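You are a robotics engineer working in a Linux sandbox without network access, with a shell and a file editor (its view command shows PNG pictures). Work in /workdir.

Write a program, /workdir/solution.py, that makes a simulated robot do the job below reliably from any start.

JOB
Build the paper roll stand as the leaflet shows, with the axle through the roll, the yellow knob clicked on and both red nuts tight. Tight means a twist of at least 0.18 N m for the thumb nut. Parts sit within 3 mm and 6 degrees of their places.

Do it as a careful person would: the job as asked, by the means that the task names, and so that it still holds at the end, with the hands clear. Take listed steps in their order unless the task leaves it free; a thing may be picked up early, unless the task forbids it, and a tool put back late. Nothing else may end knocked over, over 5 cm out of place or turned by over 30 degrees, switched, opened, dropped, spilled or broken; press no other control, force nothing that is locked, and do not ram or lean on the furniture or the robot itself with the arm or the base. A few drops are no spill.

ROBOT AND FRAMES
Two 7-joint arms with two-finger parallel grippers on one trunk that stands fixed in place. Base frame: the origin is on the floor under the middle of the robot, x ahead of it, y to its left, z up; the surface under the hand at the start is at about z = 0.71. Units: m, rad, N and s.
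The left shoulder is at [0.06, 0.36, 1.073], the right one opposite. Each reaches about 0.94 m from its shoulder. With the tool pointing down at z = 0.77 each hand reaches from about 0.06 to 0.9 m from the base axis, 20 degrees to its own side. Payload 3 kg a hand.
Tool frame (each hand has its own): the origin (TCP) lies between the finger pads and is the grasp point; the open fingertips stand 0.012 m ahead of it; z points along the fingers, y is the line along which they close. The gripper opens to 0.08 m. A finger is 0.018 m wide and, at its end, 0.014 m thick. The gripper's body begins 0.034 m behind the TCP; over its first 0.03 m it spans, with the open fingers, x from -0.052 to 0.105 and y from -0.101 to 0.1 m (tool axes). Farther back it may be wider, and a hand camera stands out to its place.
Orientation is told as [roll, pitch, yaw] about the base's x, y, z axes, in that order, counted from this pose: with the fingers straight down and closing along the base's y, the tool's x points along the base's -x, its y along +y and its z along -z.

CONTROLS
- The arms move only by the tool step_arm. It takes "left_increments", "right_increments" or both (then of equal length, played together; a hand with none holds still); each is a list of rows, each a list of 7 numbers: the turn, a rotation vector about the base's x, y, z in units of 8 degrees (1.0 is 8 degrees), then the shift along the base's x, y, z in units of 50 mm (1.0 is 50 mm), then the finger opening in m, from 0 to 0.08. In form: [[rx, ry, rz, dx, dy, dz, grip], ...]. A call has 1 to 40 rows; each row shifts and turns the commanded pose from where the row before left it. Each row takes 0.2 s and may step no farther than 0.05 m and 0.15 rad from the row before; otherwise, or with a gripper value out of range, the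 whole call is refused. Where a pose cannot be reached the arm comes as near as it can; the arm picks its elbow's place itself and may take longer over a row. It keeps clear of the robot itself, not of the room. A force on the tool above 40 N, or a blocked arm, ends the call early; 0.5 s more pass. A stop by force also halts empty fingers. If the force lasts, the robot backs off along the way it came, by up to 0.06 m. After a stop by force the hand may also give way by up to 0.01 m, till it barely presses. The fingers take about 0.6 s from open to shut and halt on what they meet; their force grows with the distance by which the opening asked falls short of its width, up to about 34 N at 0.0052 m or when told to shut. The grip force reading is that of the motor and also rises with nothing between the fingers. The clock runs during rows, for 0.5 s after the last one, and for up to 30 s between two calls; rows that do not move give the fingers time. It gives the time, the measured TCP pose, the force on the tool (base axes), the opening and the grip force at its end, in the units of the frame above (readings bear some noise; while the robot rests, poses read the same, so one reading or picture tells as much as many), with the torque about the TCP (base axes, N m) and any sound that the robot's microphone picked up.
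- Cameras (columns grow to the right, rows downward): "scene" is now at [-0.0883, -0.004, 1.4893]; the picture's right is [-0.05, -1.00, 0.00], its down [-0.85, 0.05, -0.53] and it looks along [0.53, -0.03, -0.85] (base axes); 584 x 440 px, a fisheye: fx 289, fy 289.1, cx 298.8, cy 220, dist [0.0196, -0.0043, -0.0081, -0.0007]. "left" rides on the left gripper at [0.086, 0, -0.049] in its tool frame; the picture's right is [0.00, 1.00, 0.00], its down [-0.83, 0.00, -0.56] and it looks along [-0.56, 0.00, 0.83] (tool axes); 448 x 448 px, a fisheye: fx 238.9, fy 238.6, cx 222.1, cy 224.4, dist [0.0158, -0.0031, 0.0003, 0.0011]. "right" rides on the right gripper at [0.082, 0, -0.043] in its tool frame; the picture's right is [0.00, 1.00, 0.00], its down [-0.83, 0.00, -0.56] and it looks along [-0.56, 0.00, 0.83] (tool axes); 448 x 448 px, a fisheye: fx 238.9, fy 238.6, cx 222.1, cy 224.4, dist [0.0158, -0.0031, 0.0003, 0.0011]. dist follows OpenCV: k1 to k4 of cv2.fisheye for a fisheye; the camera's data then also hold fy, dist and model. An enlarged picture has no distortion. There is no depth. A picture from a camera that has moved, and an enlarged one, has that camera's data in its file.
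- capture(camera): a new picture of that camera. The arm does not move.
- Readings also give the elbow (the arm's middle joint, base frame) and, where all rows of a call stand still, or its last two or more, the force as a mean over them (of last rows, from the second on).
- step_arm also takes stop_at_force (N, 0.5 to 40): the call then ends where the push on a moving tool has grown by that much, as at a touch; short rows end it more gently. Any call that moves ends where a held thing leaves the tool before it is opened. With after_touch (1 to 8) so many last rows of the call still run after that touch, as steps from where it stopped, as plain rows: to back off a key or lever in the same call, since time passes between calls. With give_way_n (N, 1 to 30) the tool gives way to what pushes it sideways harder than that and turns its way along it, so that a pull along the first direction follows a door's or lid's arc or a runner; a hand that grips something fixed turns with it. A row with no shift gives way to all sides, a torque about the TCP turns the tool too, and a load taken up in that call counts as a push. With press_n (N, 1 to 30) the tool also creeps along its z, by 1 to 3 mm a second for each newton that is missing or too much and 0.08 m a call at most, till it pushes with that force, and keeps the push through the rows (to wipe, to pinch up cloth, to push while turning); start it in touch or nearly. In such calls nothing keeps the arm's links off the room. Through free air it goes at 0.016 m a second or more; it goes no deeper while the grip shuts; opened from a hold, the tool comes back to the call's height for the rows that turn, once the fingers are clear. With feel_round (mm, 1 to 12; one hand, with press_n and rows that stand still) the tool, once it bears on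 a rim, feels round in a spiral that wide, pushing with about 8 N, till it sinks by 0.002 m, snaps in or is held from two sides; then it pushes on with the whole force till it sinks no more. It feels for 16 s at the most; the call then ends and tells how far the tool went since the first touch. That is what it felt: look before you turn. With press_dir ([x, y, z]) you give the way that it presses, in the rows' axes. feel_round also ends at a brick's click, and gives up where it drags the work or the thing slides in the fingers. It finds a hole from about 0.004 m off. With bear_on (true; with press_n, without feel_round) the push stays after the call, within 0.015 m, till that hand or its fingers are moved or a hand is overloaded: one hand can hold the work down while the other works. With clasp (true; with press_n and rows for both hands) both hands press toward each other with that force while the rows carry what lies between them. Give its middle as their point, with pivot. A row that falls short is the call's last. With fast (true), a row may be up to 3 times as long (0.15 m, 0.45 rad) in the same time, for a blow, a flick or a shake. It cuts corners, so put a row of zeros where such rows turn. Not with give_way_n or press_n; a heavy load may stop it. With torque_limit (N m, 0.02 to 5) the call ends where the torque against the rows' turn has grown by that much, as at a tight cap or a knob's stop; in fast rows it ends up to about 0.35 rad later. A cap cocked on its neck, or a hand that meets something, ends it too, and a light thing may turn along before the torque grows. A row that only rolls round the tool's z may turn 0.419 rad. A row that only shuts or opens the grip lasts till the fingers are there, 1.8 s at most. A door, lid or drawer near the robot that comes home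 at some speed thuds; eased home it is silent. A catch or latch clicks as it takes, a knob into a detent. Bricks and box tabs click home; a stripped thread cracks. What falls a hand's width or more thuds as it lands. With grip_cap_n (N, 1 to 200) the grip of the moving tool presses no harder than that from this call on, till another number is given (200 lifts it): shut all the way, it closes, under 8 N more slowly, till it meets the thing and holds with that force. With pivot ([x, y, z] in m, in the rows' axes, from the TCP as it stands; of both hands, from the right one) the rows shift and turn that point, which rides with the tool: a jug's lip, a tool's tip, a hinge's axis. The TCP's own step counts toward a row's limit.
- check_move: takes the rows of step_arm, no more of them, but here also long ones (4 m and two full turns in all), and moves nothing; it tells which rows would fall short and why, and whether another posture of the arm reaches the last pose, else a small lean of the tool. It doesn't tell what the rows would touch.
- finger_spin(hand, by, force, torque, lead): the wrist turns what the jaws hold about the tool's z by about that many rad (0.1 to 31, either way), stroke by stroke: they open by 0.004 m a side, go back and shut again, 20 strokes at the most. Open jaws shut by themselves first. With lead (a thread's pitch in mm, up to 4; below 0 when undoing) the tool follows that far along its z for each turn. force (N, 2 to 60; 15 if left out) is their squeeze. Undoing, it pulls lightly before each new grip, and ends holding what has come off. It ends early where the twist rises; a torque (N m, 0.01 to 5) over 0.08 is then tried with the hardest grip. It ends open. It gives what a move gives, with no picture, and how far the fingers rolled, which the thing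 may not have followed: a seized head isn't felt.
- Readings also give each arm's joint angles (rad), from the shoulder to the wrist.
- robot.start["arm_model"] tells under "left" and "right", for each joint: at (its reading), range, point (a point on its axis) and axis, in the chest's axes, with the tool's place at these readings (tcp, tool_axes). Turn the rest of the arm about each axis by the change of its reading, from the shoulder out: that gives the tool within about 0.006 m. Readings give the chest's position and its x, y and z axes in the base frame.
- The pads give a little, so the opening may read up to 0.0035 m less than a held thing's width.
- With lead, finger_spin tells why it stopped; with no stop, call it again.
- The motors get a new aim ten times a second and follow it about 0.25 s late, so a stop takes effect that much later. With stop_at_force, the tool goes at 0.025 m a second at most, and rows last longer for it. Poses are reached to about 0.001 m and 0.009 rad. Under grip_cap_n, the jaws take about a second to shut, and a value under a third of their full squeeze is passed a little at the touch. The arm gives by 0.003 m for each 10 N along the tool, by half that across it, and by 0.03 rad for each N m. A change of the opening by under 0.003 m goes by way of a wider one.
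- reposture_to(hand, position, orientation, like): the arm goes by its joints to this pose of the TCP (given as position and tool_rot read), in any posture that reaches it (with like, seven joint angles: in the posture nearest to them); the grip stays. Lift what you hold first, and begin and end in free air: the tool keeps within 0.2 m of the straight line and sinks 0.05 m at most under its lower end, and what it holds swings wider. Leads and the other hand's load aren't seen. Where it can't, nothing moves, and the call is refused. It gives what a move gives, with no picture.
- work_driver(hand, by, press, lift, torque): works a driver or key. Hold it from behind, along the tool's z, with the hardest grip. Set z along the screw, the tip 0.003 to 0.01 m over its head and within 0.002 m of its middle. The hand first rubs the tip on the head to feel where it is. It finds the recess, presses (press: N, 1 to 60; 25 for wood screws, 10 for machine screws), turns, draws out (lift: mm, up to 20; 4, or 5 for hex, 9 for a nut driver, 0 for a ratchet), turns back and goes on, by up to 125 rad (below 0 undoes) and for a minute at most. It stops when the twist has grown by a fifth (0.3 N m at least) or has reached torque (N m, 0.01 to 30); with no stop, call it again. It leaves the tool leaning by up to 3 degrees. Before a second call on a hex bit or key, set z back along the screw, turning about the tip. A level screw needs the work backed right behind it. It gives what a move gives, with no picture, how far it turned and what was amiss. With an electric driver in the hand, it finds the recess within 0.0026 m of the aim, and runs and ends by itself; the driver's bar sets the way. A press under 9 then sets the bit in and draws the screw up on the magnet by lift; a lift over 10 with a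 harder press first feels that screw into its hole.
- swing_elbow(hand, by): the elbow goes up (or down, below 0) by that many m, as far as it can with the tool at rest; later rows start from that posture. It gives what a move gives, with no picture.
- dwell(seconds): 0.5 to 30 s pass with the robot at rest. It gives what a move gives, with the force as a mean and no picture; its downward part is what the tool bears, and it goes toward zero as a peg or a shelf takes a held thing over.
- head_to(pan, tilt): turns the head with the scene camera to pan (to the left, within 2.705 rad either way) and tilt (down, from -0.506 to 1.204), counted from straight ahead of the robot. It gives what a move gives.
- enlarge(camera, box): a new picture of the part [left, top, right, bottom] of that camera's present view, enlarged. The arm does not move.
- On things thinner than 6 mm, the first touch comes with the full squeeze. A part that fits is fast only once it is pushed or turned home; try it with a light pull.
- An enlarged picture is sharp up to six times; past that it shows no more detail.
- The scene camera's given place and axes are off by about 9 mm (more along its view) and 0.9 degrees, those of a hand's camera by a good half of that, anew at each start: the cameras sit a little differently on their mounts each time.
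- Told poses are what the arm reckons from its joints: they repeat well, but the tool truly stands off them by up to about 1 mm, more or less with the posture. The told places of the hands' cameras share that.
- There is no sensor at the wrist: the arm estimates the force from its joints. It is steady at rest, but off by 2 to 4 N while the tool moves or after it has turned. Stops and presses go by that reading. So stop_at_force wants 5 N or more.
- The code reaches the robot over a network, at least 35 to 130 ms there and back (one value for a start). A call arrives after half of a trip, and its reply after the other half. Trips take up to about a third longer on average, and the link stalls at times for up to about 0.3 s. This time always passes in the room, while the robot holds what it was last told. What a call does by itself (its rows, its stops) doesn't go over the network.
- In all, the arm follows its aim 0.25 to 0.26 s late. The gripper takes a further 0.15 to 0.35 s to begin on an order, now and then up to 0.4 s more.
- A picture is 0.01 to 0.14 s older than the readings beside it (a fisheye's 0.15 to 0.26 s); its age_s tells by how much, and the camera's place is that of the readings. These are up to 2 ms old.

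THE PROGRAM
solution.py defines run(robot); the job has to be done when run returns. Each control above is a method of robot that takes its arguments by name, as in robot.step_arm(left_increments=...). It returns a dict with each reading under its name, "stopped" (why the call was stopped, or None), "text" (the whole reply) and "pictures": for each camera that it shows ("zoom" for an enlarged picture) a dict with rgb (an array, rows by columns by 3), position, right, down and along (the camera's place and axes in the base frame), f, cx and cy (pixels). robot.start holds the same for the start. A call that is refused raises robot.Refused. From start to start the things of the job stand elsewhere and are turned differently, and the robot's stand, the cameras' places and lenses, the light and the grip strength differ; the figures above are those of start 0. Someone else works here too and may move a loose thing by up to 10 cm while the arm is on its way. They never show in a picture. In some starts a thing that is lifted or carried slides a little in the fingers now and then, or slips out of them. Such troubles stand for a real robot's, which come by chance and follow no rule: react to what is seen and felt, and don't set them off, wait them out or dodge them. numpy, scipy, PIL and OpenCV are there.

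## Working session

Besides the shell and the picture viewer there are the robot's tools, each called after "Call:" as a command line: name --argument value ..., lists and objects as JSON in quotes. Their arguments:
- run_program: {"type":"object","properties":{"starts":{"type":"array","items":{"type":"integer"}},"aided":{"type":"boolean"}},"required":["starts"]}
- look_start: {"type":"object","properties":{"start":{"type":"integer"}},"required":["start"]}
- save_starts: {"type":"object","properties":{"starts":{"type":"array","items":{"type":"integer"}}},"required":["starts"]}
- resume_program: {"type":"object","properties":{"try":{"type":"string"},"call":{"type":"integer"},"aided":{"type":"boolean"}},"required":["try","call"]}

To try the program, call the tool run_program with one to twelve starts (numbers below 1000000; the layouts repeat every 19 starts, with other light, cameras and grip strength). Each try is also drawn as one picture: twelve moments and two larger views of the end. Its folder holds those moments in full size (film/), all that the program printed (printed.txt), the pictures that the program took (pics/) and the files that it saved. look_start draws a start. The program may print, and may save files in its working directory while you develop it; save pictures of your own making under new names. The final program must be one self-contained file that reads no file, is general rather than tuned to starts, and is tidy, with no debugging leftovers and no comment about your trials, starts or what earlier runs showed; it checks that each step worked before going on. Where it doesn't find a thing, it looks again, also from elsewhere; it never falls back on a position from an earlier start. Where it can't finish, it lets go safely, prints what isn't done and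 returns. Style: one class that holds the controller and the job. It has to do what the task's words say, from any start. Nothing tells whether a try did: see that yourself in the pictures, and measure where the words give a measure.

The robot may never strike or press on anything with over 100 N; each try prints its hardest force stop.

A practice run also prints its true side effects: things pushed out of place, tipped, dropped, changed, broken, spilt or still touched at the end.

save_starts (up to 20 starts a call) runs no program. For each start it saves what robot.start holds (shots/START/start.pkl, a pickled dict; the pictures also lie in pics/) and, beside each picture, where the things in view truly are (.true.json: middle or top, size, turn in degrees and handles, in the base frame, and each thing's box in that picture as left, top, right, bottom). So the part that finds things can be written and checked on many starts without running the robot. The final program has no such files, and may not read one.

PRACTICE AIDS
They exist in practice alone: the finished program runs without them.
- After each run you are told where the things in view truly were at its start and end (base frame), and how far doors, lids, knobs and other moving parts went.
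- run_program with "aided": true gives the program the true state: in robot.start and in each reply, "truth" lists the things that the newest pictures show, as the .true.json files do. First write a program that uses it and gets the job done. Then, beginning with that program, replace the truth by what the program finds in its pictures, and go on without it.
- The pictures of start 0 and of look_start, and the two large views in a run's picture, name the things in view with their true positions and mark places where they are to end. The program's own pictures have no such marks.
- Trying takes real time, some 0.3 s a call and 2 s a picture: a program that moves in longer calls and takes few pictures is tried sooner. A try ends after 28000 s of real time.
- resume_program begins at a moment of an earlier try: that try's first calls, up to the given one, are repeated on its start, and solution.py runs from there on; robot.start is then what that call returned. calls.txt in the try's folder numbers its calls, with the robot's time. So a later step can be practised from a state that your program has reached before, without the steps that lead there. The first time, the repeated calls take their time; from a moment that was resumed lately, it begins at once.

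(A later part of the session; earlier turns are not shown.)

```bash
cd /workdir && cat src/20_body.py
```

```text
class StandBuilder:
    """The controller and the job."""

    def __init__(self, robot):
        self.robot = robot
        self.reading = robot.start
        self.lens = {hand: robot.start["pictures"][hand] for hand in HANDS}
        self.aim = {hand: self.tool(hand) for hand in HANDS}
        self.mount = {hand: inv(self.tool(hand)) @ self.told_camera(self.lens[hand]) for hand in HANDS}
        self.correction = {hand: np.eye(4) for hand in HANDS}
        self.grip = {hand: OPEN for hand in HANDS}
        self.held = {hand: None for hand in HANDS}
        self.in_hand = {}  # each held part's pose in the tool frame
        self.entry = {}  # the tool pose from which it is being put in
        self.where = {}
        self.home = {}  # where each part lay at first
        self.mounted = {}  # part: what it sits on, and its pose on that
        self.doubted = set()  # parts that have to be looked for
        self.mistaken = []  # places where something else was taken for a part
        self.evidence = []

    # ------------------------------------------------------------ moving

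    def tool(self, hand):
        angles = np.degrees(self.reading[hand + "_tool_rot"])
        return at(*self.reading[hand + "_position"]) @ turn("xyz", angles) @ down()

    def opening(self, hand):
        return self.reading[hand + "_opening"]

    def lost(self, hand):
        return self.held[hand] is not None and self.opening(hand) < 0.015

    def note(self, reply):
        self.reading = reply
        for hand, name in self.held.items():
            if name:
                self.where[name] = self.tool(hand) @ self.in_hand[hand]
                self.where.update({rider: self.where[name] @ seat for rider, seat in self.riders(name).items()})
        return reply

    def riders(self, name):
        return {rider: seat for rider, (carrier, seat) in self.mounted.items() if carrier == name}

    def carried(self):
        return [part for name in self.held.values() if name for part in (name, *self.riders(name))]

    @staticmethod
    def heading(hand, pose):
        """Splits a tool pose into a turn about the vertical, unwound as the wrist allows, and a lean."""
        _, _, z, w = Rotation.from_matrix((pose @ down())[:3, :3]).as_quat()
        outward = np.degrees(np.arctan2(*(pose[:2, 3] - SHOULDER[hand])[::-1]))
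        middle = outward - 45 * SIDE[hand] * (1 - max(pose[2, 0], 0) ** 2)
        yaw = middle + wrap(np.degrees(2 * np.arctan2(z, w)) - middle)
        return yaw, rotvec(pose @ down() @ turn("z", -yaw)), abs(yaw - middle)

    def legs(self, hand, start, goal, step, count=None):
        """Poses on a straight way from start to goal, at most step apart."""
        (yaw0, lean0, _), (yaw1, lean1, _) = self.heading(hand, start), self.heading(hand, goal)
        if abs(wrap(yaw1 - yaw0)) < 25:
            yaw1 = yaw0 + wrap(yaw1 - yaw0)
        angle = np.radians(abs(yaw1 - yaw0)) + np.linalg.norm(lean1 - lean0)
        count = count or int(max(apart(start, goal)[0], angle * 0.3) / step) + 1
        return [nudge(np.r_[start[:3, 3] + t * (goal[:3, 3] - start[:3, 3]), lean0 + t * (lean1 - lean0)])
                @ down(yaw0 + t * (yaw1 - yaw0)) for t in np.arange(1, count + 1) / count]

    def route(self, hand, goals, step):
        poses = [self.aim[hand]]
        for goal in goals:
            poses += self.legs(hand, poses[-1], goal, step)
        return poses[1:]

    def rows(self, hand, poses):
        """The rows that lead through these poses; a number among them sets the finger opening."""
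        rows, before = [], self.aim[hand]
        for pose in poses:
            if np.isscalar(pose):
                self.grip[hand], pose = pose, before
            rows.append([*(np.degrees(rotvec(pose @ inv(before))) / 8).tolist(),
                         *((pose[:3, 3] - before[:3, 3]) / 0.05).tolist(), float(self.grip[hand])])
            before = pose
        return rows

    def play(self, routes, **options):
        """Runs the hands along their poses together; tells whether nothing stopped them."""
        length = max(map(len, routes.values()))
        for first in range(0, length, 40):
            part = {hand: (poses + poses[-1:] * length)[first:min(first + 40, length)]
                    for hand, poses in routes.items()}
            rows = {hand + "_increments": self.rows(hand, poses) for hand, poses in part.items()}
            stopped = self.note(self.robot.step_arm(**rows, **options))["stopped"]
            for hand, poses in part.items():
                self.aim[hand] = self.tool(hand) if stopped else poses[-1]
            if "left the tool" in (stopped or "") or any(map(self.lost, HANDS)):
                raise RuntimeError("a part slipped out of the fingers")
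            if stopped:
                return False
        return True

    def move(self, hand, *goals, speed=0.2, settle=2):
        """A move through free air; it has to arrive."""
        poses = self.route(hand, goals, speed * 0.2)
        arrived = self.play({hand: poses + poses[-1:] * settle})
        off, angle = apart(self.tool(hand), goals[-1])
        if arrived and settle and 1 < max(off / 0.001, angle) < 15:
            self.aim[hand] = self.tool(hand)
            arrived = self.play({hand: self.route(hand, goals[-1:], 0.02) + [goals[-1]] * 2})
            off, angle = apart(self.tool(hand), goals[-1])
        if not arrived or off > 0.004 or angle > 2.5:
            self.aim[hand] = self.tool(hand)
            raise RuntimeError(f"the {hand} hand did not arrive ({self.reading['stopped'] or 'it fell short'})")

    def reaches(self, hand, *goals):
        """Whether the hand can follow a way through these poses."""
        poses = self.route(hand, goals, 0.04)
        rows = self.rows(hand, poses[::-(len(poses) // 40 + 1)][::-1])
        return "fall short" not in self.robot.check_move(**{hand + "_increments": rows})["text"]

    def set_grip(self, hand, opening):
        self.play({hand: [opening, self.aim[hand], self.aim[hand]]}, grip_cap_n=200)

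    def hull(self, hand, pose):
        """Points on a hand and on what it holds, with the tool at that pose."""
        points = outline(hand_solids(self.opening(hand)), step=0.008)[0]
        if name := self.held[hand]:
            load = [carry(seat, points_of(part)) for part, seat in {name: at(), **self.riders(name)}.items()]
            points = np.vstack([points, carry(self.in_hand[hand], np.vstack(load))])
        return carry(pose, points)

    def clearance(self, hand, pose, ignore=()):
        """How near a hand and what it holds would come to the parts that lie around."""
        points, solids = self.hull(hand, pose), hand_solids(self.opening(hand))
        other = OTHER[hand]
        gaps = [points[:, 2].min() - TABLE + 0.01,
                distance(hand_solids(self.opening(other)), carry(inv(self.tool(other)), points)).min() - 0.01]
        for name, place in self.where.items():
            if name not in (*ignore, *self.carried()) and apart(place, pose)[0] < 0.5:
                gaps += [distance(shape_of(name).solids, carry(inv(place), points)).min(),
                         distance(solids, carry(inv(pose), self.corners(name))).min()]
        return min(gaps)

    def way_over(self, hand, goal):
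        """Up, across above everything on the table, and down to the goal.

        The way bends round the room by the shoulder, which a hand can enter only low down. There, and with a nut
        or the knob, which should not fall far, it goes only as high as the things along it demand."""
        start, shoulder = self.aim[hand], SHOULDER[hand]
        if apart(start, goal)[0] < 0.02 and apart(start, goal)[1] < 10:
            return [goal]
        skyline = np.full((200, 200), TABLE + 0.02)
        for points in map(self.corners, set(self.where) - set(self.carried())):
            np.maximum.at(skyline, squares(points), points[:, 2].max())
        skyline = maximum_filter(skyline, 7)
        way, heights = [start, *self.legs(hand, start, goal, 0.036)], []
        radii = np.array([np.linalg.norm(pose[:2, 3] - shoulder) for pose in way])
        steps = 0.03 * np.arange(len(way))
        wider = np.maximum(radii, np.minimum(np.minimum(radii[0] + steps, radii[-1] + steps[::-1]), NEAR))
        way = [at(*unit(pose[:2, 3] - shoulder) * more) @ pose for pose, more in zip(way, wider - radii)]
        for pose, radius in zip(way, wider):
            hull = self.hull(hand, pose)
            low = self.held[hand] in SMALL or radius < NEAR - 0.01
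            ground = skyline[squares(hull)] if low else max(skyline.max(), TABLE + 0.06)
            heights.append(pose[2, 3] + 0.025 + (ground - hull[:, 2]).max())
        heights = maximum_filter(heights, 3)
        return [raised(pose, max(height, pose[2, 3])) for pose, height in zip(way, heights)] + [goal]

    def twist(self, hand):
        """How far an arm has wound up about its shoulder, in rad; a wrist that is bent back counts fourfold."""
        angles = self.reading[hand + "_joint angles"]
        return max(abs(angles[2]), -4 * angles[5])

    @staticmethod
    def parking_place(hand, reach=NEAR, height=1.06):
        return at(*SHOULDER[hand], height) @ turn("z", -SIDE[hand] * np.degrees(POSTURE[0])) @ at(reach) @ down(0, 15)

    def parked(self, hand):
        return apart(self.tool(hand), self.parking_place(hand))[0] < 0.005 and self.twist(hand) < 0.6

    def go(self, hand, goal):
        """Takes a hand to a pose; an arm that cannot follow, or winds up, starts afresh from its parking place."""
        self.entry.pop(hand, None)
        if not self.parked(hand) and self.reaches(hand, *(way := self.way_over(hand, goal))):
            self.move(hand, *way)
            if self.twist(hand) < 1.7 or np.linalg.norm(goal[:2, 3] - SHOULDER[hand]) < NEAR:
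                return
        self.park(hand)
        if not self.reaches(hand, *(way := self.way_over(hand, goal))):
            raise RuntimeError(f"the {hand} hand has no way to get there")
        self.move(hand, *way)

    def park(self, hand):
        """Takes a hand up and to its side, and unwinds the arm there."""
        self.entry.pop(hand, None)
        place, start = self.parking_place(hand), self.aim[hand]
        if apart(start, place)[0] > 0.005:
            outward = at(*SHOULDER[hand] + 0.45 * unit(start[:2, 3] - SHOULDER[hand]), 0.95) @ inv(at(*start[:3, 3]))
            ways = (self.way_over(hand, goal) for goal in (place, outward @ start))
            way = next((way for way in ways if self.reaches(hand, *way)), [at(z=0.1) @ start])
            if not self.play({hand: self.route(hand, way, 0.04) + way[-1:] * 2}):
                raise RuntimeError(f"the {hand} hand met something")
        if self.parked(hand):
            return
        try:
            self.reposture(hand, place, POSTURE)
        except self.robot.Refused:  # with the upper arm upright, it can be unwound without moving the hand
            for first in (self.reading[hand + "_joint angles"][0], POSTURE[0]):
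                self.reposture(hand, self.parking_place(hand, 0.474, 1.007),
                               [first, 0.0, POSTURE[0] - first, 2.2, 0.0, 1.2, 0.0])
            self.reposture(hand, place, POSTURE)

    def reposture(self, hand, pose, joints):
        angles = Rotation.from_matrix((pose @ down())[:3, :3]).as_euler("xyz")
        self.note(self.robot.reposture_to(hand=hand, position=pose[:3, 3].tolist(), orientation=angles.tolist(),
                                          like=joints))
        self.aim[hand] = self.tool(hand)

    def choose(self, hand, poses, ignore=(), room=0.003):
        if (index := self.best_of(hand, poses, ignore, room)) is None:
            raise RuntimeError(f"the {hand} hand has no way to get there")
        return index

    def best_of(self, hand, poses, ignore=(), room=0.003, back=0.0):
        """The index of the first pose that the hand can take up clear of things, else of the clearest one.

        It comes to the pose along its fingers, from that far back."""
        poses = {i: pose for i, pose in enumerate(poses) if self.heading(hand, pose)[2] < WRIST}
        gaps = {i: min(self.clearance(hand, pose, ignore), room) for i, pose in poses.items()}
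        free = [i for i in sorted(gaps, key=lambda i: -gaps[i])[:40] if gaps[i] > -0.002]
        while free:
            for i in free:
                if self.reaches(hand, *self.way_over(hand, poses[i] @ at(z=-back)), poses[i]):
                    return i
            if self.parked(hand):
                break
            self.park(hand)
        return None

    def creep(self, hand, goal, speed=0.02, force=9):
        """A slow move that ends at a touch; tells whether it got there untouched."""
        return self.play({hand: self.route(hand, [goal], speed * 0.2) + [goal]}, stop_at_force=force)

    def press(self, hand, force, seconds=2.0, way=(), **options):
        """Pushes along the fingers, on a way and then at rest, and eases off where the tool has got to."""
        way = [self.aim[hand], *way]
        self.play({hand: way + way[-1:] * int(seconds * 5)}, press_n=force, **options)
        self.aim[hand] = self.tool(hand) @ at(z=self.push(hand) * GIVE)

    def push(self, hand):
        """The force with which the tool presses along its fingers."""
        return -np.dot(self.reading[hand + "_contact_force"], self.tool(hand)[:3, 2])

    # ------------------------------------------------------------ seeing

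    @staticmethod
    def told_camera(picture):
        pose = at(*picture["position"])
        pose[:3, :3] = Rotation.from_matrix(np.c_[picture["right"], picture["down"], picture["along"]]).as_matrix()
        return pose

    def camera(self, view):
        return view.told @ self.correction[view.hand]

    def facing(self, hand, point, reach, yaw, tilt):
        """The tool pose whose camera looks at point from reach away, tilt off the vertical."""
        pose = down(yaw, 34 - tilt)
        camera = pose @ self.mount[hand] @ self.correction[hand]
        return at(*(point - reach * camera[:3, 2] - camera[:3, 3])) @ pose

    def look(self, hand, points=None, margin=0.012):
        """A picture by a hand's camera, enlarged around the points if they are close enough together."""
        picture = None
        if points is not None:
            lens, camera = self.lens[hand], self.tool(hand) @ self.mount[hand] @ self.correction[hand]
            pixels = np.clip(project(lens, camera, points), 0, 447)
            pad = margin * lens["f"] / np.linalg.norm(points - camera[:3, 3], axis=1).min()
            half = max(np.ptp(pixels, axis=0).max() / 2 + pad, 38)
            if half < 150:
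                middle = np.clip((pixels.min(0) + pixels.max(0)) / 2, half, 447 - half)
                frame = [int(v) for v in (*(middle - half), *(middle + half))]
                picture = self.robot.enlarge(camera=hand, box=frame)["pictures"]["zoom"]
        if picture is None:
            picture = self.robot.capture(camera=hand)["pictures"][hand]
        rgb = np.asarray(picture["rgb"])
        return SimpleNamespace(
            hand=hand, lens=picture, told=self.told_camera(picture), rgb=rgb, contrast=contrast_image(rgb),
            hands=[(hand_solids(self.opening(h))[1:], self.tool(h), h) for h in HANDS])

    def corners(self, name):
        return carry(self.where[name], points_of(name))

    @staticmethod
    def unhidden(view, camera, points, name, poses):
        """Which points of a part are hidden neither by a hand nor by another part."""
        clear = np.ones(len(points), bool)
        eye = camera[:3, 3]
        screens = [(solids[1:] if hand == view.hand else solids, pose, 0.0012)
                   for solids, pose, hand in view.hands]
        screens += [(shape_of(other).solids, pose, 0.0004) for other, pose in poses.items()
                    if other != name and "tray" not in other]
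        reach = np.linalg.norm(points - eye, axis=1)
        for solids, pose, margin in screens:
            grown = [SimpleNamespace(**{**vars(s), "half": s.half + (-margin if s.hole else margin)}) for s in solids]
            if not any(s.hole for s in solids):
                solids = grown
            clear &= cast(solids, carry(inv(pose), eye), carry(inv(pose), points)) > reach - margin
        return clear

    def edge_evidence(self, view, camera, name, poses, frame, search):
        """For each edge point of a part: the picture's edges across it, and how it shifts with frame and camera."""
        form, pose = shape_of(name), poses[name]
        eye = carry(inv(pose), camera[:3, 3])
        framed = in_picture(view.lens, camera, carry(pose, points_of(name)))
        if framed.sum() < 4:
            return None
        spacing = 5 * np.median(np.linalg.norm(points_of(name)[framed] - eye, axis=1)) / view.lens["f"]
        local, along = outline(form.solids, eye, min(spacing, 0.005))
        inside = in_picture(view.lens, camera, carry(pose, local))
        local, along, across, silhouette = visible_edges(form.solids, eye, local[inside], along[inside])
        keep = self.unhidden(view, camera, carry(pose, local), name, poses)
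        if keep.sum() < 4:
            return None
        local, along, across, silhouette = local[keep], along[keep], across[keep], silhouette[keep]
        points = carry(pose, local)
        pixels = project(view.lens, camera, points)
        slope = np.stack([project(view.lens, camera, points + 1e-5 * axis) - pixels for axis in np.eye(3)], 2) / 1e-5
        tangent = np.einsum("nij,nj->ni", slope, along @ pose[:3, :3].T)
        length, tangent = np.minimum(np.linalg.norm(tangent, axis=1) / 4, 1), unit(tangent)
        normal = tangent[:, ::-1] * [1, -1]
        pull = np.einsum("ni,nij->nj", normal, slope)
        outward = np.sign(np.einsum("nj,nj->n", pull, across @ pose[:3, :3].T))[:, None]
        normal, pull = normal * outward, pull * outward
        scale = np.linalg.norm(pull, axis=1)

        reach = int(np.clip(search * np.median(scale), 5, 70)) + 3
        offsets = np.arange(-reach, reach + 0.25, 0.5)
        lines = pixels[:, None] + offsets[:, None] * normal[:, None]
        profile = sum(sample(view.contrast, lines + k * tangent[:, None]) for k in (-1.5, 0, 1.5)) / 3
        step = np.linalg.norm(gaussian_filter1d(profile, 1.4, axis=1, order=1), axis=2) * 2
        before, after = np.roll(step, 1, 1), np.roll(step, -1, 1)
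        peak = (step > before) & (step >= after) & (np.abs(offsets) < reach - 2)
        peak &= ((lines > 1) & (lines < 446)).all(2)
        places = offsets + 0.25 * (after - before) / np.maximum(2 * step - before - after, 1e-9)
        strength = peak * step ** 2 / (step ** 2 + 0.025 ** 2)
        strength *= step / np.maximum(maximum_filter(step, (1, 9)), 1e-9)
        like = likeness(sample(view.rgb, lines), form.colour)
        inner, outer = np.roll(like, 4, 1), np.roll(like, -4, 1)
        beyond = 1 - 0.6 * outer * (form.colour not in ("white", "black"))
        strength *= np.where(silhouette[:, None], (0.15 + 0.85 * inner) * beyond, 0.6 * np.maximum(inner, outer))

        by_part, by_camera = pull @ frame[:3, :3], pull @ camera[:3, :3]
        return SimpleNamespace(
            view=view, name=name, seen=keep.mean() * framed.mean(), pixels=pixels, scale=scale, silhouette=silhouette,
            length=length, offsets=offsets, places=np.where(peak, places, 0), strength=strength,
            filled=like[silhouette, 2 * reach - 5], facing=(pull @ pose[:3, :2] / scale[:, None]) ** 2,
            part=np.c_[by_part, np.cross(carry(inv(frame), points), by_part)],
            camera=-np.c_[by_camera, np.cross(carry(inv(camera), points), by_camera)])

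    @staticmethod
    def best_guess(evidence, spread, blur):
        """The most promising of many poses drawn around the expected one."""
        draws = np.random.default_rng(0).normal(size=(2500, 6)) * np.linspace(0, 1.3, 2500)[:, None] ** 0.5
        score = -0.0012 * (draws ** 2).sum(1) * (1 + sum(e.length.sum() for e in evidence))
        for e in evidence:
            width = max(blur * np.median(e.scale), 1.0) * 2
            table = gaussian_filter1d(e.strength, width, axis=1, mode="constant") * width * 2.5
            index = np.rint(((draws * spread) @ e.part.T - e.offsets[0]) * 2).astype(int)
            score += np.minimum(table, 1)[np.arange(len(table)), np.clip(index, 0, len(e.offsets) - 1)] @ e.length
        return draws[score.argmax()] * spread

    def fit(self, views, spreads, search=0.008, calibrate=False):
        """Adjusts the poses of parts, within their spreads, until their edges lie on those of the pictures.

        The first view sets the frame, the others may be off a little; calibrate adjusts the cameras' mounts too.
        A held part is adjusted about its tool's axes. Returns for each part the share of its edges borne out."""
        poses = dict(self.where)
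        spreads = dict(spreads)
        names = list(spreads)
        frames = {**poses, **{name: self.tool(hand) for hand, name in self.held.items()}}
        for view in views:
            spreads[id(view)] = doubt(1, 1, 1, 0.2, 0.2, 0.2) * (0.4 if calibrate else 0.01 if view is views[0] else 1)
            if calibrate:
                spreads[view.hand] = doubt(5, 5, 15, 0.8, 0.8, 0.8)
        slot = {key: slice(6 * i, 6 * i + 6) for i, key in enumerate(spreads)}
        prior = np.concatenate(list(spreads.values()))
        total = np.zeros(len(prior))
        for stage, blurs in enumerate((np.geomspace(search / 2.5, search / 6, 6),
                                       np.geomspace(search / 5, 0.0005, 7), np.geomspace(0.0006, 0.0002, 5))):
            evidence = []
            self.follow(poses, names)
            for view in views:
                camera = self.camera(view) @ nudge(total[slot[id(view)]] + (calibrate and total[slot[view.hand]]))
                evidence += filter(None, (self.edge_evidence(view, camera, name, poses, frames[name] @ nudge(
                    total[slot[name]]), search / (1, 2, 5)[stage]) for name in names))
            self.evidence = evidence
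            if not evidence:
                return dict.fromkeys(names, 0.0)
            change = np.zeros(len(prior))
            if stage == 0 and not calibrate:
                blurs = blurs[3:]
                for name in names:
                    change[slot[name]] = self.best_guess([e for e in evidence if e.name == name],
                                                         spreads[name], search / 6)
            for blur in blurs:
                matrix, vector = np.diag(prior ** -2.0), -total * prior ** -2.0
                for e in evidence:
                    slopes = np.zeros((len(e.scale), len(prior)))
                    slopes[:, slot[e.name]], slopes[:, slot[id(e.view)]] = e.part, e.camera
                    if calibrate:
                        slopes[:, slot[e.view.hand]] = e.camera
                    width = np.maximum(blur * e.scale, 0.9)
                    votes = e.strength * np.exp(-0.5 * ((e.places - (slopes @ change)[:, None]) / width[:, None]) ** 2)
                    e.trust = votes.sum(1) / (votes.sum(1) + 0.08)
                    target = (votes * e.places).sum(1) / (votes.sum(1) + 1e-12)
                    weight = e.trust * e.length / (0.6 * width) ** 2 * min(1.0, 80 / e.length.sum())
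                    matrix += slopes.T @ (slopes * weight[:, None])
                    vector += slopes.T @ (weight * target)
                change = np.linalg.solve(matrix, vector)
            total += change
            for name in names:
                poses[name] = frames[name] @ nudge(total[slot[name]]) @ inv(frames[name]) @ self.where[name]
        self.where.update(self.follow(poses, names))
        for hand in {view.hand for view in views if calibrate}:
            self.correction[hand] = self.correction[hand] @ nudge(total[slot[hand]])
        for hand, name in self.held.items():
            if name in names:
                self.in_hand[hand] = inv(self.tool(hand)) @ self.where[name]
        return {name: self.agreement([e for e in evidence if e.name == name]) for name in names}

    def follow(self, poses, loose=()):
        """Puts each part that sits in or on another where that one is."""
        for name, (carrier, seat) in self.mounted.items():
            if name not in (*loose, *self.held.values()) and carrier in poses:
                poses[name] = poses[carrier] @ seat
        return poses

    @staticmethod
    def agreement(evidence):
        """The share of edges that are borne out; it counts less if those that face one way are not."""
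        def share(weigh, benefit=0.0):
            weights = [e.length * weigh(e) for e in evidence]
            borne = sum(e.trust @ w for e, w in zip(evidence, weights))
            return (borne + benefit) / (sum(w.sum() for w in weights) + benefit + 0.5)

        weakest = min(share(lambda e: e.facing[:, axis] * (0.4 + 0.6 * e.silhouette), 2.0) for axis in (0, 1))
        return min((share(lambda e: 1) + share(lambda e: e.silhouette)) / 2, weakest + 0.15)

    def candidates(self, view, name, height):
        """Likely poses of a part that lies at that height, from a top view made of the picture."""
        form, cell, middle, reach = shape_of(name), 0.003, view.told[:2, 3] + [0.1, 0], 0.45
        above = np.array([0.0003, 0.0002, 3.0])
        points, along, across, silhouette = visible_edges(form.solids, above, *outline(form.solids, above, cell))
        length = np.linalg.norm(along[:, :2], axis=1)
        edge, rim = length / length.sum(), length * silhouette / (length * silhouette).sum()
        top, centre = np.median(points[:, 2]), centre_of(name) * [1, 1, 0]
        points = points - centre
        extent = np.linalg.norm(points[:, :2], axis=1).max() + 0.012
        ticks = np.arange(-(reach + extent), reach + extent, cell)
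        x, y = np.meshgrid(middle[0] + ticks, middle[1] + ticks)
        ground = np.stack([x, y, np.full_like(x, height + top)], 2)
        camera = self.camera(view)
        pixels = project(view.lens, camera, ground.reshape(-1, 3)).reshape(*x.shape, 2)
        seen = ((pixels > 2) & (pixels < 445)).all(2).astype(np.float32)
        soft = max(0.35 * cell * view.lens["f"] / (camera[2, 3] - TABLE), 0.3)
        contrast = sample(cv2.GaussianBlur(view.contrast, (0, 0), soft), pixels)
        gx, gy = (cv2.Sobel(contrast, cv2.CV_32F, *order, scale=0.125) for order in ((1, 0), (0, 1)))
        power = (gx ** 2 + gy ** 2).sum(2) + 0.03 ** 2
        layers = [cv2.GaussianBlur(layer * seen, (0, 0), 0.8) for layer in (
            (gx ** 2 - gy ** 2).sum(2) / power, 2 * (gx * gy).sum(2) / power,
            likeness(sample(view.rgb, pixels), form.colour))]

        half = int(extent / cell)
        best, best_yaw = np.full(x.shape, -9.0, np.float32), np.zeros(x.shape)
        for yaw in np.arange(0, form.period or 1, 2 if extent > 0.11 else 5):
            spot, normal = carry(turn("z", yaw), points)[:, :2], carry(turn("z", yaw), across)[:, :2]
            kernels = np.zeros((3, 2 * half + 1, 2 * half + 1), np.float32)
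            marks = [(0, 0, (normal[:, 0] ** 2 - normal[:, 1] ** 2) * edge),
                     (1, 0, 2 * normal[:, 0] * normal[:, 1] * edge), (2, -0.004, rim), (2, 0.006, -0.6 * rim)]
            for layer, shift, weights in marks:
                column, row = (np.rint((spot + shift * normal) / cell).astype(int) + half).T
                np.add.at(kernels[layer], (row, column), weights)
            score = sum(cv2.filter2D(layer, -1, kernel, borderType=cv2.BORDER_CONSTANT)
                        for layer, kernel in zip(layers, kernels))
            best_yaw[score > best] = yaw
            best = np.maximum(best, score)
        best[np.hypot(x - middle[0], y - middle[1]) > reach] = -9
        peaks = np.argwhere((best == maximum_filter(best, 7)) & (best > 0.35))
        peaks = [p for p in map(tuple, peaks) if not self.occupied(name, camera[:3, 3], ground[p])]
        return [at(x[p], y[p], height) @ turn("z", best_yaw[p] + flip) @ at(*-centre)
                for p in sorted(peaks, key=lambda p: -best[p])[:3] for flip in (0, 180)[:1 + (form.period == 360)]]
```

```bash
cd /workdir && cat src/30_find.py
```

```text
    # ------------------------------------------------------------ finding

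    def floor(self, pose):
        """The height of the board, tray or table under a place."""
        for support, height in (("board", 0.02), ("small tray", 0.004), ("large tray", 0.004)):
            if support in self.where:
                offset = carry(inv(self.where[support]), pose[:3, 3])
                if (np.abs(offset[:2]) < shape_of(support).solids[0].half[:2] - 0.005).all():
                    return TABLE + height
        return TABLE

    def occupied(self, name, eye, point):
        """Whether what shows at a point is known to be something other than this part."""
        column = point + np.outer(np.linspace(-0.08, 0.08, 17), [0, 0, 1])
        alike = [other for other in self.where if other != name and other not in self.carried()
                 and (shape_of(other) is shape_of(name) or (name, other) == ("roll", "ledge"))]
        return (any(distance(shape_of(other).solids[:3], carry(inv(self.where[other]), column)).min() < 0.006
                    for other in alike)
                or any(np.linalg.norm(np.cross(unit(point - eye), place - eye)) < 0.02 for place in self.mistaken))

    def spot(self, view, name):
        """Looks for a loose part in a picture; tells whether it is there."""
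        known, eye, flat = self.where, self.camera(view)[:3, 3], name == "board" or "tray" in name
        lowest, moved = points_of(name)[:, 2].min(), name in self.home and not flat
        heights = np.array([0.0] if name in SMALL else [0.0, 0.03, 0.08]) - lowest if moved else [shape_of(name).rest]
        resting, askew = doubt(6, 6, 0.6, 0.2, 0.2, 2), doubt(6, 6, 5, 4, 4, 3)
        guesses, found = [], []
        for height in heights:
            for rank, pose in enumerate(self.candidates(view, name, TABLE + height)):
                lift = 0 if flat else max(self.floor(pose) - lowest - pose[2, 3], 0)
                pose = at(*(eye - pose[:3, 3]) * lift / (eye[2] - pose[2, 3])) @ pose
                handicap = (0.04 if "tray" in name else 0.01) * rank
                if name != "board" or not self.home or apart(pose, known[name])[1] < 90:
                    guesses.append((pose, resting, handicap))
                if moved:
                    guesses += [(way, askew, handicap) for way in ways_to_lie(name, pose)]
                elif name == "ledge":  # it may rest on a tray's rim
                    guesses.append((pose, askew, handicap + 0.06))
        for pose, spread, handicap in guesses:
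            self.where = {**known, name: pose}
            share = self.fit([view], {name: spread}, 0.010)[name] + 0.12 * ("tray" in name)
            if share > SEEN and self.evidence[0].seen > (0.3 if name in self.home else 0.5):
                found.append((share * (0.6 + 0.4 * self.evidence[0].filled.mean()) - handicap, self.where))
        share, where = max(found, key=lambda item: item[0], default=(0, None))
        self.where = where if share > SEEN else known
        return share > SEEN

    def search(self, first, *names):
        """Looks over the table, from one place after another, until these parts are found in their order."""
        missing = list(names)
        posts = [(0.42, 0.36, 0), (0.58, 0.33, 0), (0.48, 0.08, -20), (0.4, 0.5, -60), (0.62, 0.1, -90)]
        if names[0] in self.where:
            x, y = self.where[names[0]][:2, 3]
            posts.insert(0, (np.clip(x, 0.4, 0.62), np.clip(y * SIDE[first], -0.05, 0.45), 0))
        for (x, y, yaw), hand in product(posts, (first, OTHER[first])):
            if not self.held[hand]:
                self.go(hand, at(x, y * SIDE[hand], TABLE + 0.35) @ down(yaw * SIDE[hand], 15))
            view = self.look(hand)
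            while missing and self.spot(view, missing[0]):
                missing.pop(0)
            if not self.held[hand] and (missing or hand != first):
                self.park(hand)
            if not missing:
                return
        self.mistaken.clear()
        raise RuntimeError(f"the {missing[0]} is not to be seen")

    def examine(self, hand, name, guesses):
        """Makes out from two near views which of these guesses fits a part; tells whether any does."""
        points = np.vstack([carry(pose, points_of(name)[::4]) for pose in guesses])
        low, high = points.min(0), points.max(0)
        views, found = [], []
        for yaws, tilt in (((0, 30, -30, 60, -60), 22), ((-75, 75, -50, 50, -100, 100), 48)):
            self.watch(hand, (low + high) / 2, [yaw * SIDE[hand] for yaw in yaws], 0.16 + 0.4 * max(high - low), tilt)
            views.append(self.look(hand, points, 0.025))
        usual = raised(level(guesses[0]), TABLE + shape_of(name).rest), doubt(8, 8, 0.6, 0.2, 0.2, 7)
        for self.where[name], spread in [usual, *((pose, doubt(8, 8, 8, 7, 7, 7)) for pose in guesses)]:
            self.fit(views, {name: spread}, 0.016)
            found.append((self.fit(views, {name: LOOSE}, 0.005)[name], self.where[name]))
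        share, self.where[name] = max(found, key=lambda item: item[0])
        if name in ("axle", "roll"):
            direction = self.where[name][:3, 0]
            self.where[name] = level(self.where[name]) @ turn("y", -np.degrees(np.arcsin(direction[2])))
        if share > SEEN:
            self.doubted.discard(name)
        return share > SEEN

    def find_again(self, name):
        """Finds a part that has been moved or dropped. The axle may be in the roll."""
        hand = "right" if name in SMALL or name in FORKS else "left"
        if self.held[hand]:
            self.put_down(hand)
        self.park(OTHER[hand])
        if name in self.riders("roll"):
            depth = -self.mounted.pop(name)[1][0, 3]
            guesses = [self.where["roll"] @ turn("z", flip) @ at(-x, 0, -0.0035)
                       for flip in (0, 180) for x in depth + np.arange(-0.075, 0.08, 0.015) if x > 0.1]
            if self.examine(hand, name, guesses):
                self.note_axle()
                return
        before = self.where[name]
        self.mounted.pop(name, None)
        self.search(hand, name)
        if name == "board":
            self.watch(hand, self.where[name][:3, 3], [0, -30, 30], 0.32, 25)
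            self.measure({hand: self.corners(name)}, {name: BOARD})
        elif not self.examine(hand, name, ways_to_lie(name, self.where[name])):
            self.mistaken.append(carry(self.where[name], centre_of(name)))
            self.where[name] = before
            raise RuntimeError(f"what looked like the {name} is something else")

    def note_axle(self):
        """Counts the axle as riding in the roll, which then points the way the axle does."""
        if self.where["roll"][:3, 0] @ self.where["axle"][:3, 0] < 0:
            self.where["roll"] = self.where["roll"] @ turn("z", 180)
        self.mounted["axle"] = "roll", at(carry(inv(self.where["roll"]), self.where["axle"][:3, 3])[0], 0, -0.0035)

    def calibrate(self):
        """Finds how the cameras truly sit on the hands and which way round the board lies, from six views of it."""
        views = []
        for hand in HANDS:
            self.correction[hand] = np.eye(4)
            for reach, yaw, tilt in ((0.34, 0, 16), (0.27, -85, 38), (0.27, 35, 34)):
                poses = [self.facing(hand, self.where["board"][:3, 3], reach, yaw * share * SIDE[hand], tilt + more)
                         for share in (1, 0.7) for more in (0, 10, 20)]
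                self.go(hand, poses[self.choose(hand, poses)])
                views.append(self.look(hand, self.corners("board"), 0.025))
            self.park(hand)
        board, results = raised(level(self.where["board"]), TABLE + 0.02), []
        for flip in (0, 180):
            self.where["board"], self.correction = board @ turn("z", flip), dict.fromkeys(HANDS, np.eye(4))
            self.fit(views, {"board": doubt(8, 8, 0.03, 0.05, 0.05, 3)}, 0.02, calibrate=True)
            shares = [self.agreement([e for e in self.evidence if e.view is view]) for view in views]
            results.append((shares, self.where["board"], self.correction))
        shares, self.where["board"], self.correction = max(results, key=lambda result: sum(result[0]))
        if min(shares) < SEEN - 0.12:
            raise RuntimeError("the board does not show alike in all pictures")

    def measure(self, cameras, spreads, search=0.006):
        """Measures parts anew. cameras: for each hand that looks, its points of interest.

        Each part has to be about where it is expected, but a held one may have slid in the fingers.
        Parts other than the first may be out of sight."""
        if "board" in spreads:
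            self.where["board"] = raised(level(self.where["board"]), TABLE + 0.02)
        views = [self.look(hand, points) for hand, points in cameras.items()]
        before, results = (self.where, self.in_hand), []
        wide = {}
        while len(results) < 1 + bool(wide):
            self.where, self.in_hand = map(dict, before)
            if wide:
                self.fit(views, wide, search * 3)
            shares = self.fit(views, spreads, search)
            shares = {name: share for i, (name, share) in enumerate(shares.items())
                      if i == 0 or sum(e.length.sum() for e in self.evidence if e.name == name) > 15}
            results.append((np.mean(list(shares.values())) - 0.03 * bool(wide), shares, self.where, self.in_hand))
            wide = {name: SLID if name in self.held.values() else spreads[name] * 3 for name, share in shares.items()
                    if name in self.held.values() or share < SEEN + 0.1} or wide
        _, shares, self.where, self.in_hand = max(results, key=lambda result: result[0])
        glimpsed = set(list(shares)[1:]) & set(self.riders("board"))
        if missed := [name for name, share in shares.items() if share < SEEN - (0.25 if name in glimpsed else 0.07)]:
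            self.where, self.in_hand = before
            self.doubted.update(missed)
            raise RuntimeError(f"the {missed[0]} is not where it was")
        self.doubted -= set(shares)

    def watch(self, hand, point, yaws, reach=0.28, tilt=50):
        """Brings a free hand's camera to look at a point, with the first of these headings that it can take."""
        poses = [self.facing(hand, point, reach + more, yaw, tilt - steeper)
                 for more, steeper in ((0, 0), (0, 12), (0.06, 6), (0.06, 22), (0.03, 45)) for yaw in yaws]
        self.go(hand, poses[self.choose(hand, poses, room=0.03)])

    def around(self, name, x=0.0, y=0.0, z=0.0, size=0.03):
        """Points that span a ball around a place on a part."""
        return carry(self.where[name], np.vstack([np.eye(3), -np.eye(3)]) * size + [x, y, z])

    def on_board(self, name):
        return inv(self.where["board"]) @ self.where[name]

    def confirm(self, name, seat, cameras, spread=LOOSE / 2):
        """Counts a part as mounted once it is seen in that seat on the board; in doubt, a closer look decides."""
        def sits():
            marks = [[0, 0, 0], [0.04, 0, 0]] if name in FORKS else ENDS
            off = np.linalg.norm(carry(self.on_board(name), marks) - carry(seat, marks), axis=1).max()
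            return off < 0.0045 and not self.doubted

        self.where[name] = self.where["board"] @ seat
        with suppress(RuntimeError):
            self.measure(cameras, {name: spread, "board": BOARD / 2})
        if not sits():
            self.find_again("board")
            if not (self.examine("left", name, [self.where["board"] @ seat]) and sits()):
                self.doubted.add(name)
                raise RuntimeError(f"the {name} does not sit in its place")
        self.mounted[name] = "board", seat

    # ------------------------------------------------------------ handling

    def close_on(self, hand, name):
        self.set_grip(hand, 0.0)
        if not -0.006 < self.opening(hand) - width_of(name) < 0.003:
            self.set_grip(hand, width_of(name) + 0.018)
            self.doubted.add(name)
            raise RuntimeError(f"the fingers did not close on the {name} as they should")
        if name in SMALL:
            x, y, _ = self.tool(hand)[:3, 1] @ self.where[name][:3, :3]
            self.where[name] = self.where[name] @ turn("z", np.degrees(np.arctan2(-x, y)))
        self.held[hand], self.in_hand[hand] = name, inv(self.tool(hand)) @ self.where[name]

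    def let_go(self, hand, back=0.05, extra=0.016):
        """Opens the fingers a little and draws them back."""
        self.held[hand] = None
        self.entry.pop(hand, None)
        self.set_grip(hand, min(self.opening(hand) + extra, OPEN))
        if back:
            self.move(hand, self.aim[hand] @ at(z=-back))

    def take(self, hand, name, grasps, spread):
        """Grips a part at the first of these grasps, given in its frame, that is free; tells whether one is."""
        def goal(grasp):
            pose = self.where[name] @ grasp
            return at(z=max(self.floor(pose) + 0.0015 - self.hull(hand, pose)[:, 2].min(), 0)) @ pose

        self.set_grip(hand, width_of(name) + 0.011)
        within = ["axle"] if name == "roll" and "axle" in self.mounted else []
        if (index := self.best_of(hand, map(goal, grasps), [name, *within], back=0.07)) is None:
            return False
        grasp = grasps[index]
        self.go(hand, goal(grasp) @ at(z=-0.07))
        self.measure({hand: self.corners(name)}, {name: spread})
        self.move(hand, goal(grasp) @ at(z=-0.028), speed=0.1)
        self.measure({hand: self.corners(name)}, {name: spread / 2})
        self.move(hand, goal(grasp) @ at(z=-0.024), settle=0)
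        if not self.creep(hand, goal(grasp)):
            self.doubted.add(name)
            raise RuntimeError(f"the {hand} hand met something on its way to the {name}")
        self.close_on(hand, name)
        return True

    def deepen(self, hand, depth):
        """Slips the fingers further down over what they hold, opened so little that they pass a rim beside it."""
        name = self.held[hand]
        self.let_go(hand, 0, width_of(name) + 0.0015 - self.opening(hand))
        self.creep(hand, at(z=-depth) @ self.aim[hand], 0.005, 6)
        self.close_on(hand, name)

    def grasp(self, hand, name, grasp, spread):
        """Grips a part that cannot be laid elsewhere."""
        if not self.take(hand, name, [grasp], spread):
            raise RuntimeError(f"the {hand} hand cannot get at the {name}")

    def fetch(self, hand, name, grasp, heading=0):
        """Picks up a loose part at this grasp, a round one with the hand turned as near to heading as can be.

        One that has tumbled or lies awkwardly is first laid right."""
        for _ in range(4):
            if self.held[hand] == name:
                return
            self.park(OTHER[hand])
            pose = self.where[name]
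            grasps = [turn("x", 180 * (name in FORKS and pose[2, 2] < 0)) @ grasp]
            upright = pose[2, 2] > 0.8 or name in FORKS
            if name in SMALL and upright:
                if abs(pose[2, 3] - self.floor(pose)) < 0.005:
                    pose = self.where[name] = raised(level(pose), self.floor(pose))
                yaws = sorted(YAWS, key=lambda yaw: abs(self.heading(hand, pose @ turn("z", yaw) @ grasp)[0] - heading))
                grasps = [at(z=height) @ turn("z", yaw) @ grasp for height in (0, 0.005) for yaw in yaws]
            if upright and self.take(hand, name, grasps, RESTING):
                return
            self.lay_right(hand, name)
        raise RuntimeError(f"the {name} does not come to lie right")

    def lay_right(self, hand, name):
        """Takes a part any way it can be taken and lays it down where it is easy to get at."""
        if not self.take(hand, name, grasps_of(name, self.where[name]), LOOSE / 2):
            self.doubted.add(name)
            raise RuntimeError(f"the {hand} hand cannot get at the {name}")
        self.put_down(hand)
        self.examine(hand, name, ways_to_lie(name, self.where[name]))
        self.find_doubted()

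    def bring(self, hand, target):
        """The tool pose that puts the held part at target."""
        return target @ inv(self.where[self.held[hand]]) @ self.aim[hand]

    def line_up(self, hand, target, spreads, cameras, marks, precision=0.0005):
        """Measures the held part against its seat and moves it until its marks are where target() has them."""
        name = self.held[hand]
        for attempt in range(6):
            if attempt < 3:
                self.measure(cameras, {part: spread / (1 + 2 * attempt) for part, spread in spreads.items()})
            miss = carry(target(), marks) - carry(self.where[name], marks)
            if np.linalg.norm(miss, axis=1).max() < precision * (1 + attempt / 2):
                self.entry.setdefault(hand, self.aim[hand])
                return
            shift_only = len(marks) == 1 and apart(self.where[name], target())[1] < 0.6
            goal = at(*miss[0]) @ self.where[name] if shift_only else target()
            self.move(hand, self.bring(hand, goal), speed=0.05, settle=3)
        raise RuntimeError(f"the {name} cannot be lined up")

    def put_down(self, hand):
        """Lays a long part back where it lay at first, and any other at the most open place on the small tray."""
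        name = self.held[hand]
        if name in SMALL or name in FORKS:
            others = np.vstack([self.corners(other) for other in self.where if other != name and "tray" not in other])
            places = [carry(self.where["small tray"], [x, y, 0.004])
                      for x, y in product((-0.05, -0.025, 0, 0.025, 0.05), repeat=2)]
            place = max(places, key=lambda place: np.linalg.norm(others - place, axis=1).min())
            middle = carry(self.in_hand[hand], centre_of(name))
            poses = [at(*place) @ down(yaw, setting_lean(name, self.in_hand[hand])[0]) @ at(*-middle) for yaw in YAWS]
            poses = [at(z=place[2] - self.hull(hand, pose)[:, 2].min()) @ pose for pose in poses]
            if name in FORKS:
                poses.sort(key=lambda pose: abs(wrap(yaw_of(pose @ self.in_hand[hand]) - yaw_of(self.home[name]))))
        else:
            lying = self.home[name] @ (at(z=0.016) @ turn("x", 180) if self.in_hand[hand][2, 2] > 0 else at())
            poses = [at(x) @ lying @ inv(self.in_hand[hand]) for x in (0, -0.012, 0.012, -0.025, 0.025)]
        pose = poses[self.choose(hand, [at(z=0.005) @ pose for pose in poses], ["small tray", "large tray"])]
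        self.go(hand, at(z=0.02) @ pose)
        self.creep(hand, pose, 0.008, 6)
        self.doubted |= {name, *self.riders(name)}
        self.let_go(hand)

    def find_doubted(self):
        fixed = set(self.riders("board")) - set(NUTS)
        self.doubted = {"board" if name in fixed else name for name in self.doubted}
        while self.doubted:
            self.find_again(min(self.doubted, key=lambda name: (name != "board", name == "axle", name)))

    def recover(self):
        """Gets the hands clear after something has gone wrong, and looks for the parts that may have moved."""
        self.note(self.robot.dwell(seconds=2))
        self.aim = {hand: self.tool(hand) for hand in HANDS}
        for hand in filter(self.lost, HANDS):
            self.doubted |= {self.held[hand], *self.riders(self.held[hand])}
            self.held[hand] = None
        for hand, name in self.held.items():
            with suppress(RuntimeError):
                if name and (name in self.mounted or name == self.held[OTHER[hand]]):
                    self.let_go(hand)
                elif name and hand in self.entry:
                    self.creep(hand, self.entry.pop(hand), 0.03, 15)
                elif not name and self.aim[hand][2, 3] < TABLE + 0.25:
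                    self.let_go(hand, 0.05, 0.016 * (self.grip[hand] == 0))
        for hand in sorted(HANDS, key=lambda hand: self.held[hand] is not None):
            if self.held[hand] in self.doubted:
                self.put_down(hand)
            if not self.held[hand]:
                self.set_grip(hand, OPEN)
            if not self.held[hand] or self.twist(hand) > 1.2:
                try:
                    self.park(hand)
                except self.robot.Refused:
                    self.park(OTHER[hand])
                    self.park(hand)
        if self.home:
            self.find_doubted()
        for hand in HANDS:
            if not self.held[hand]:
                self.park(hand)
```

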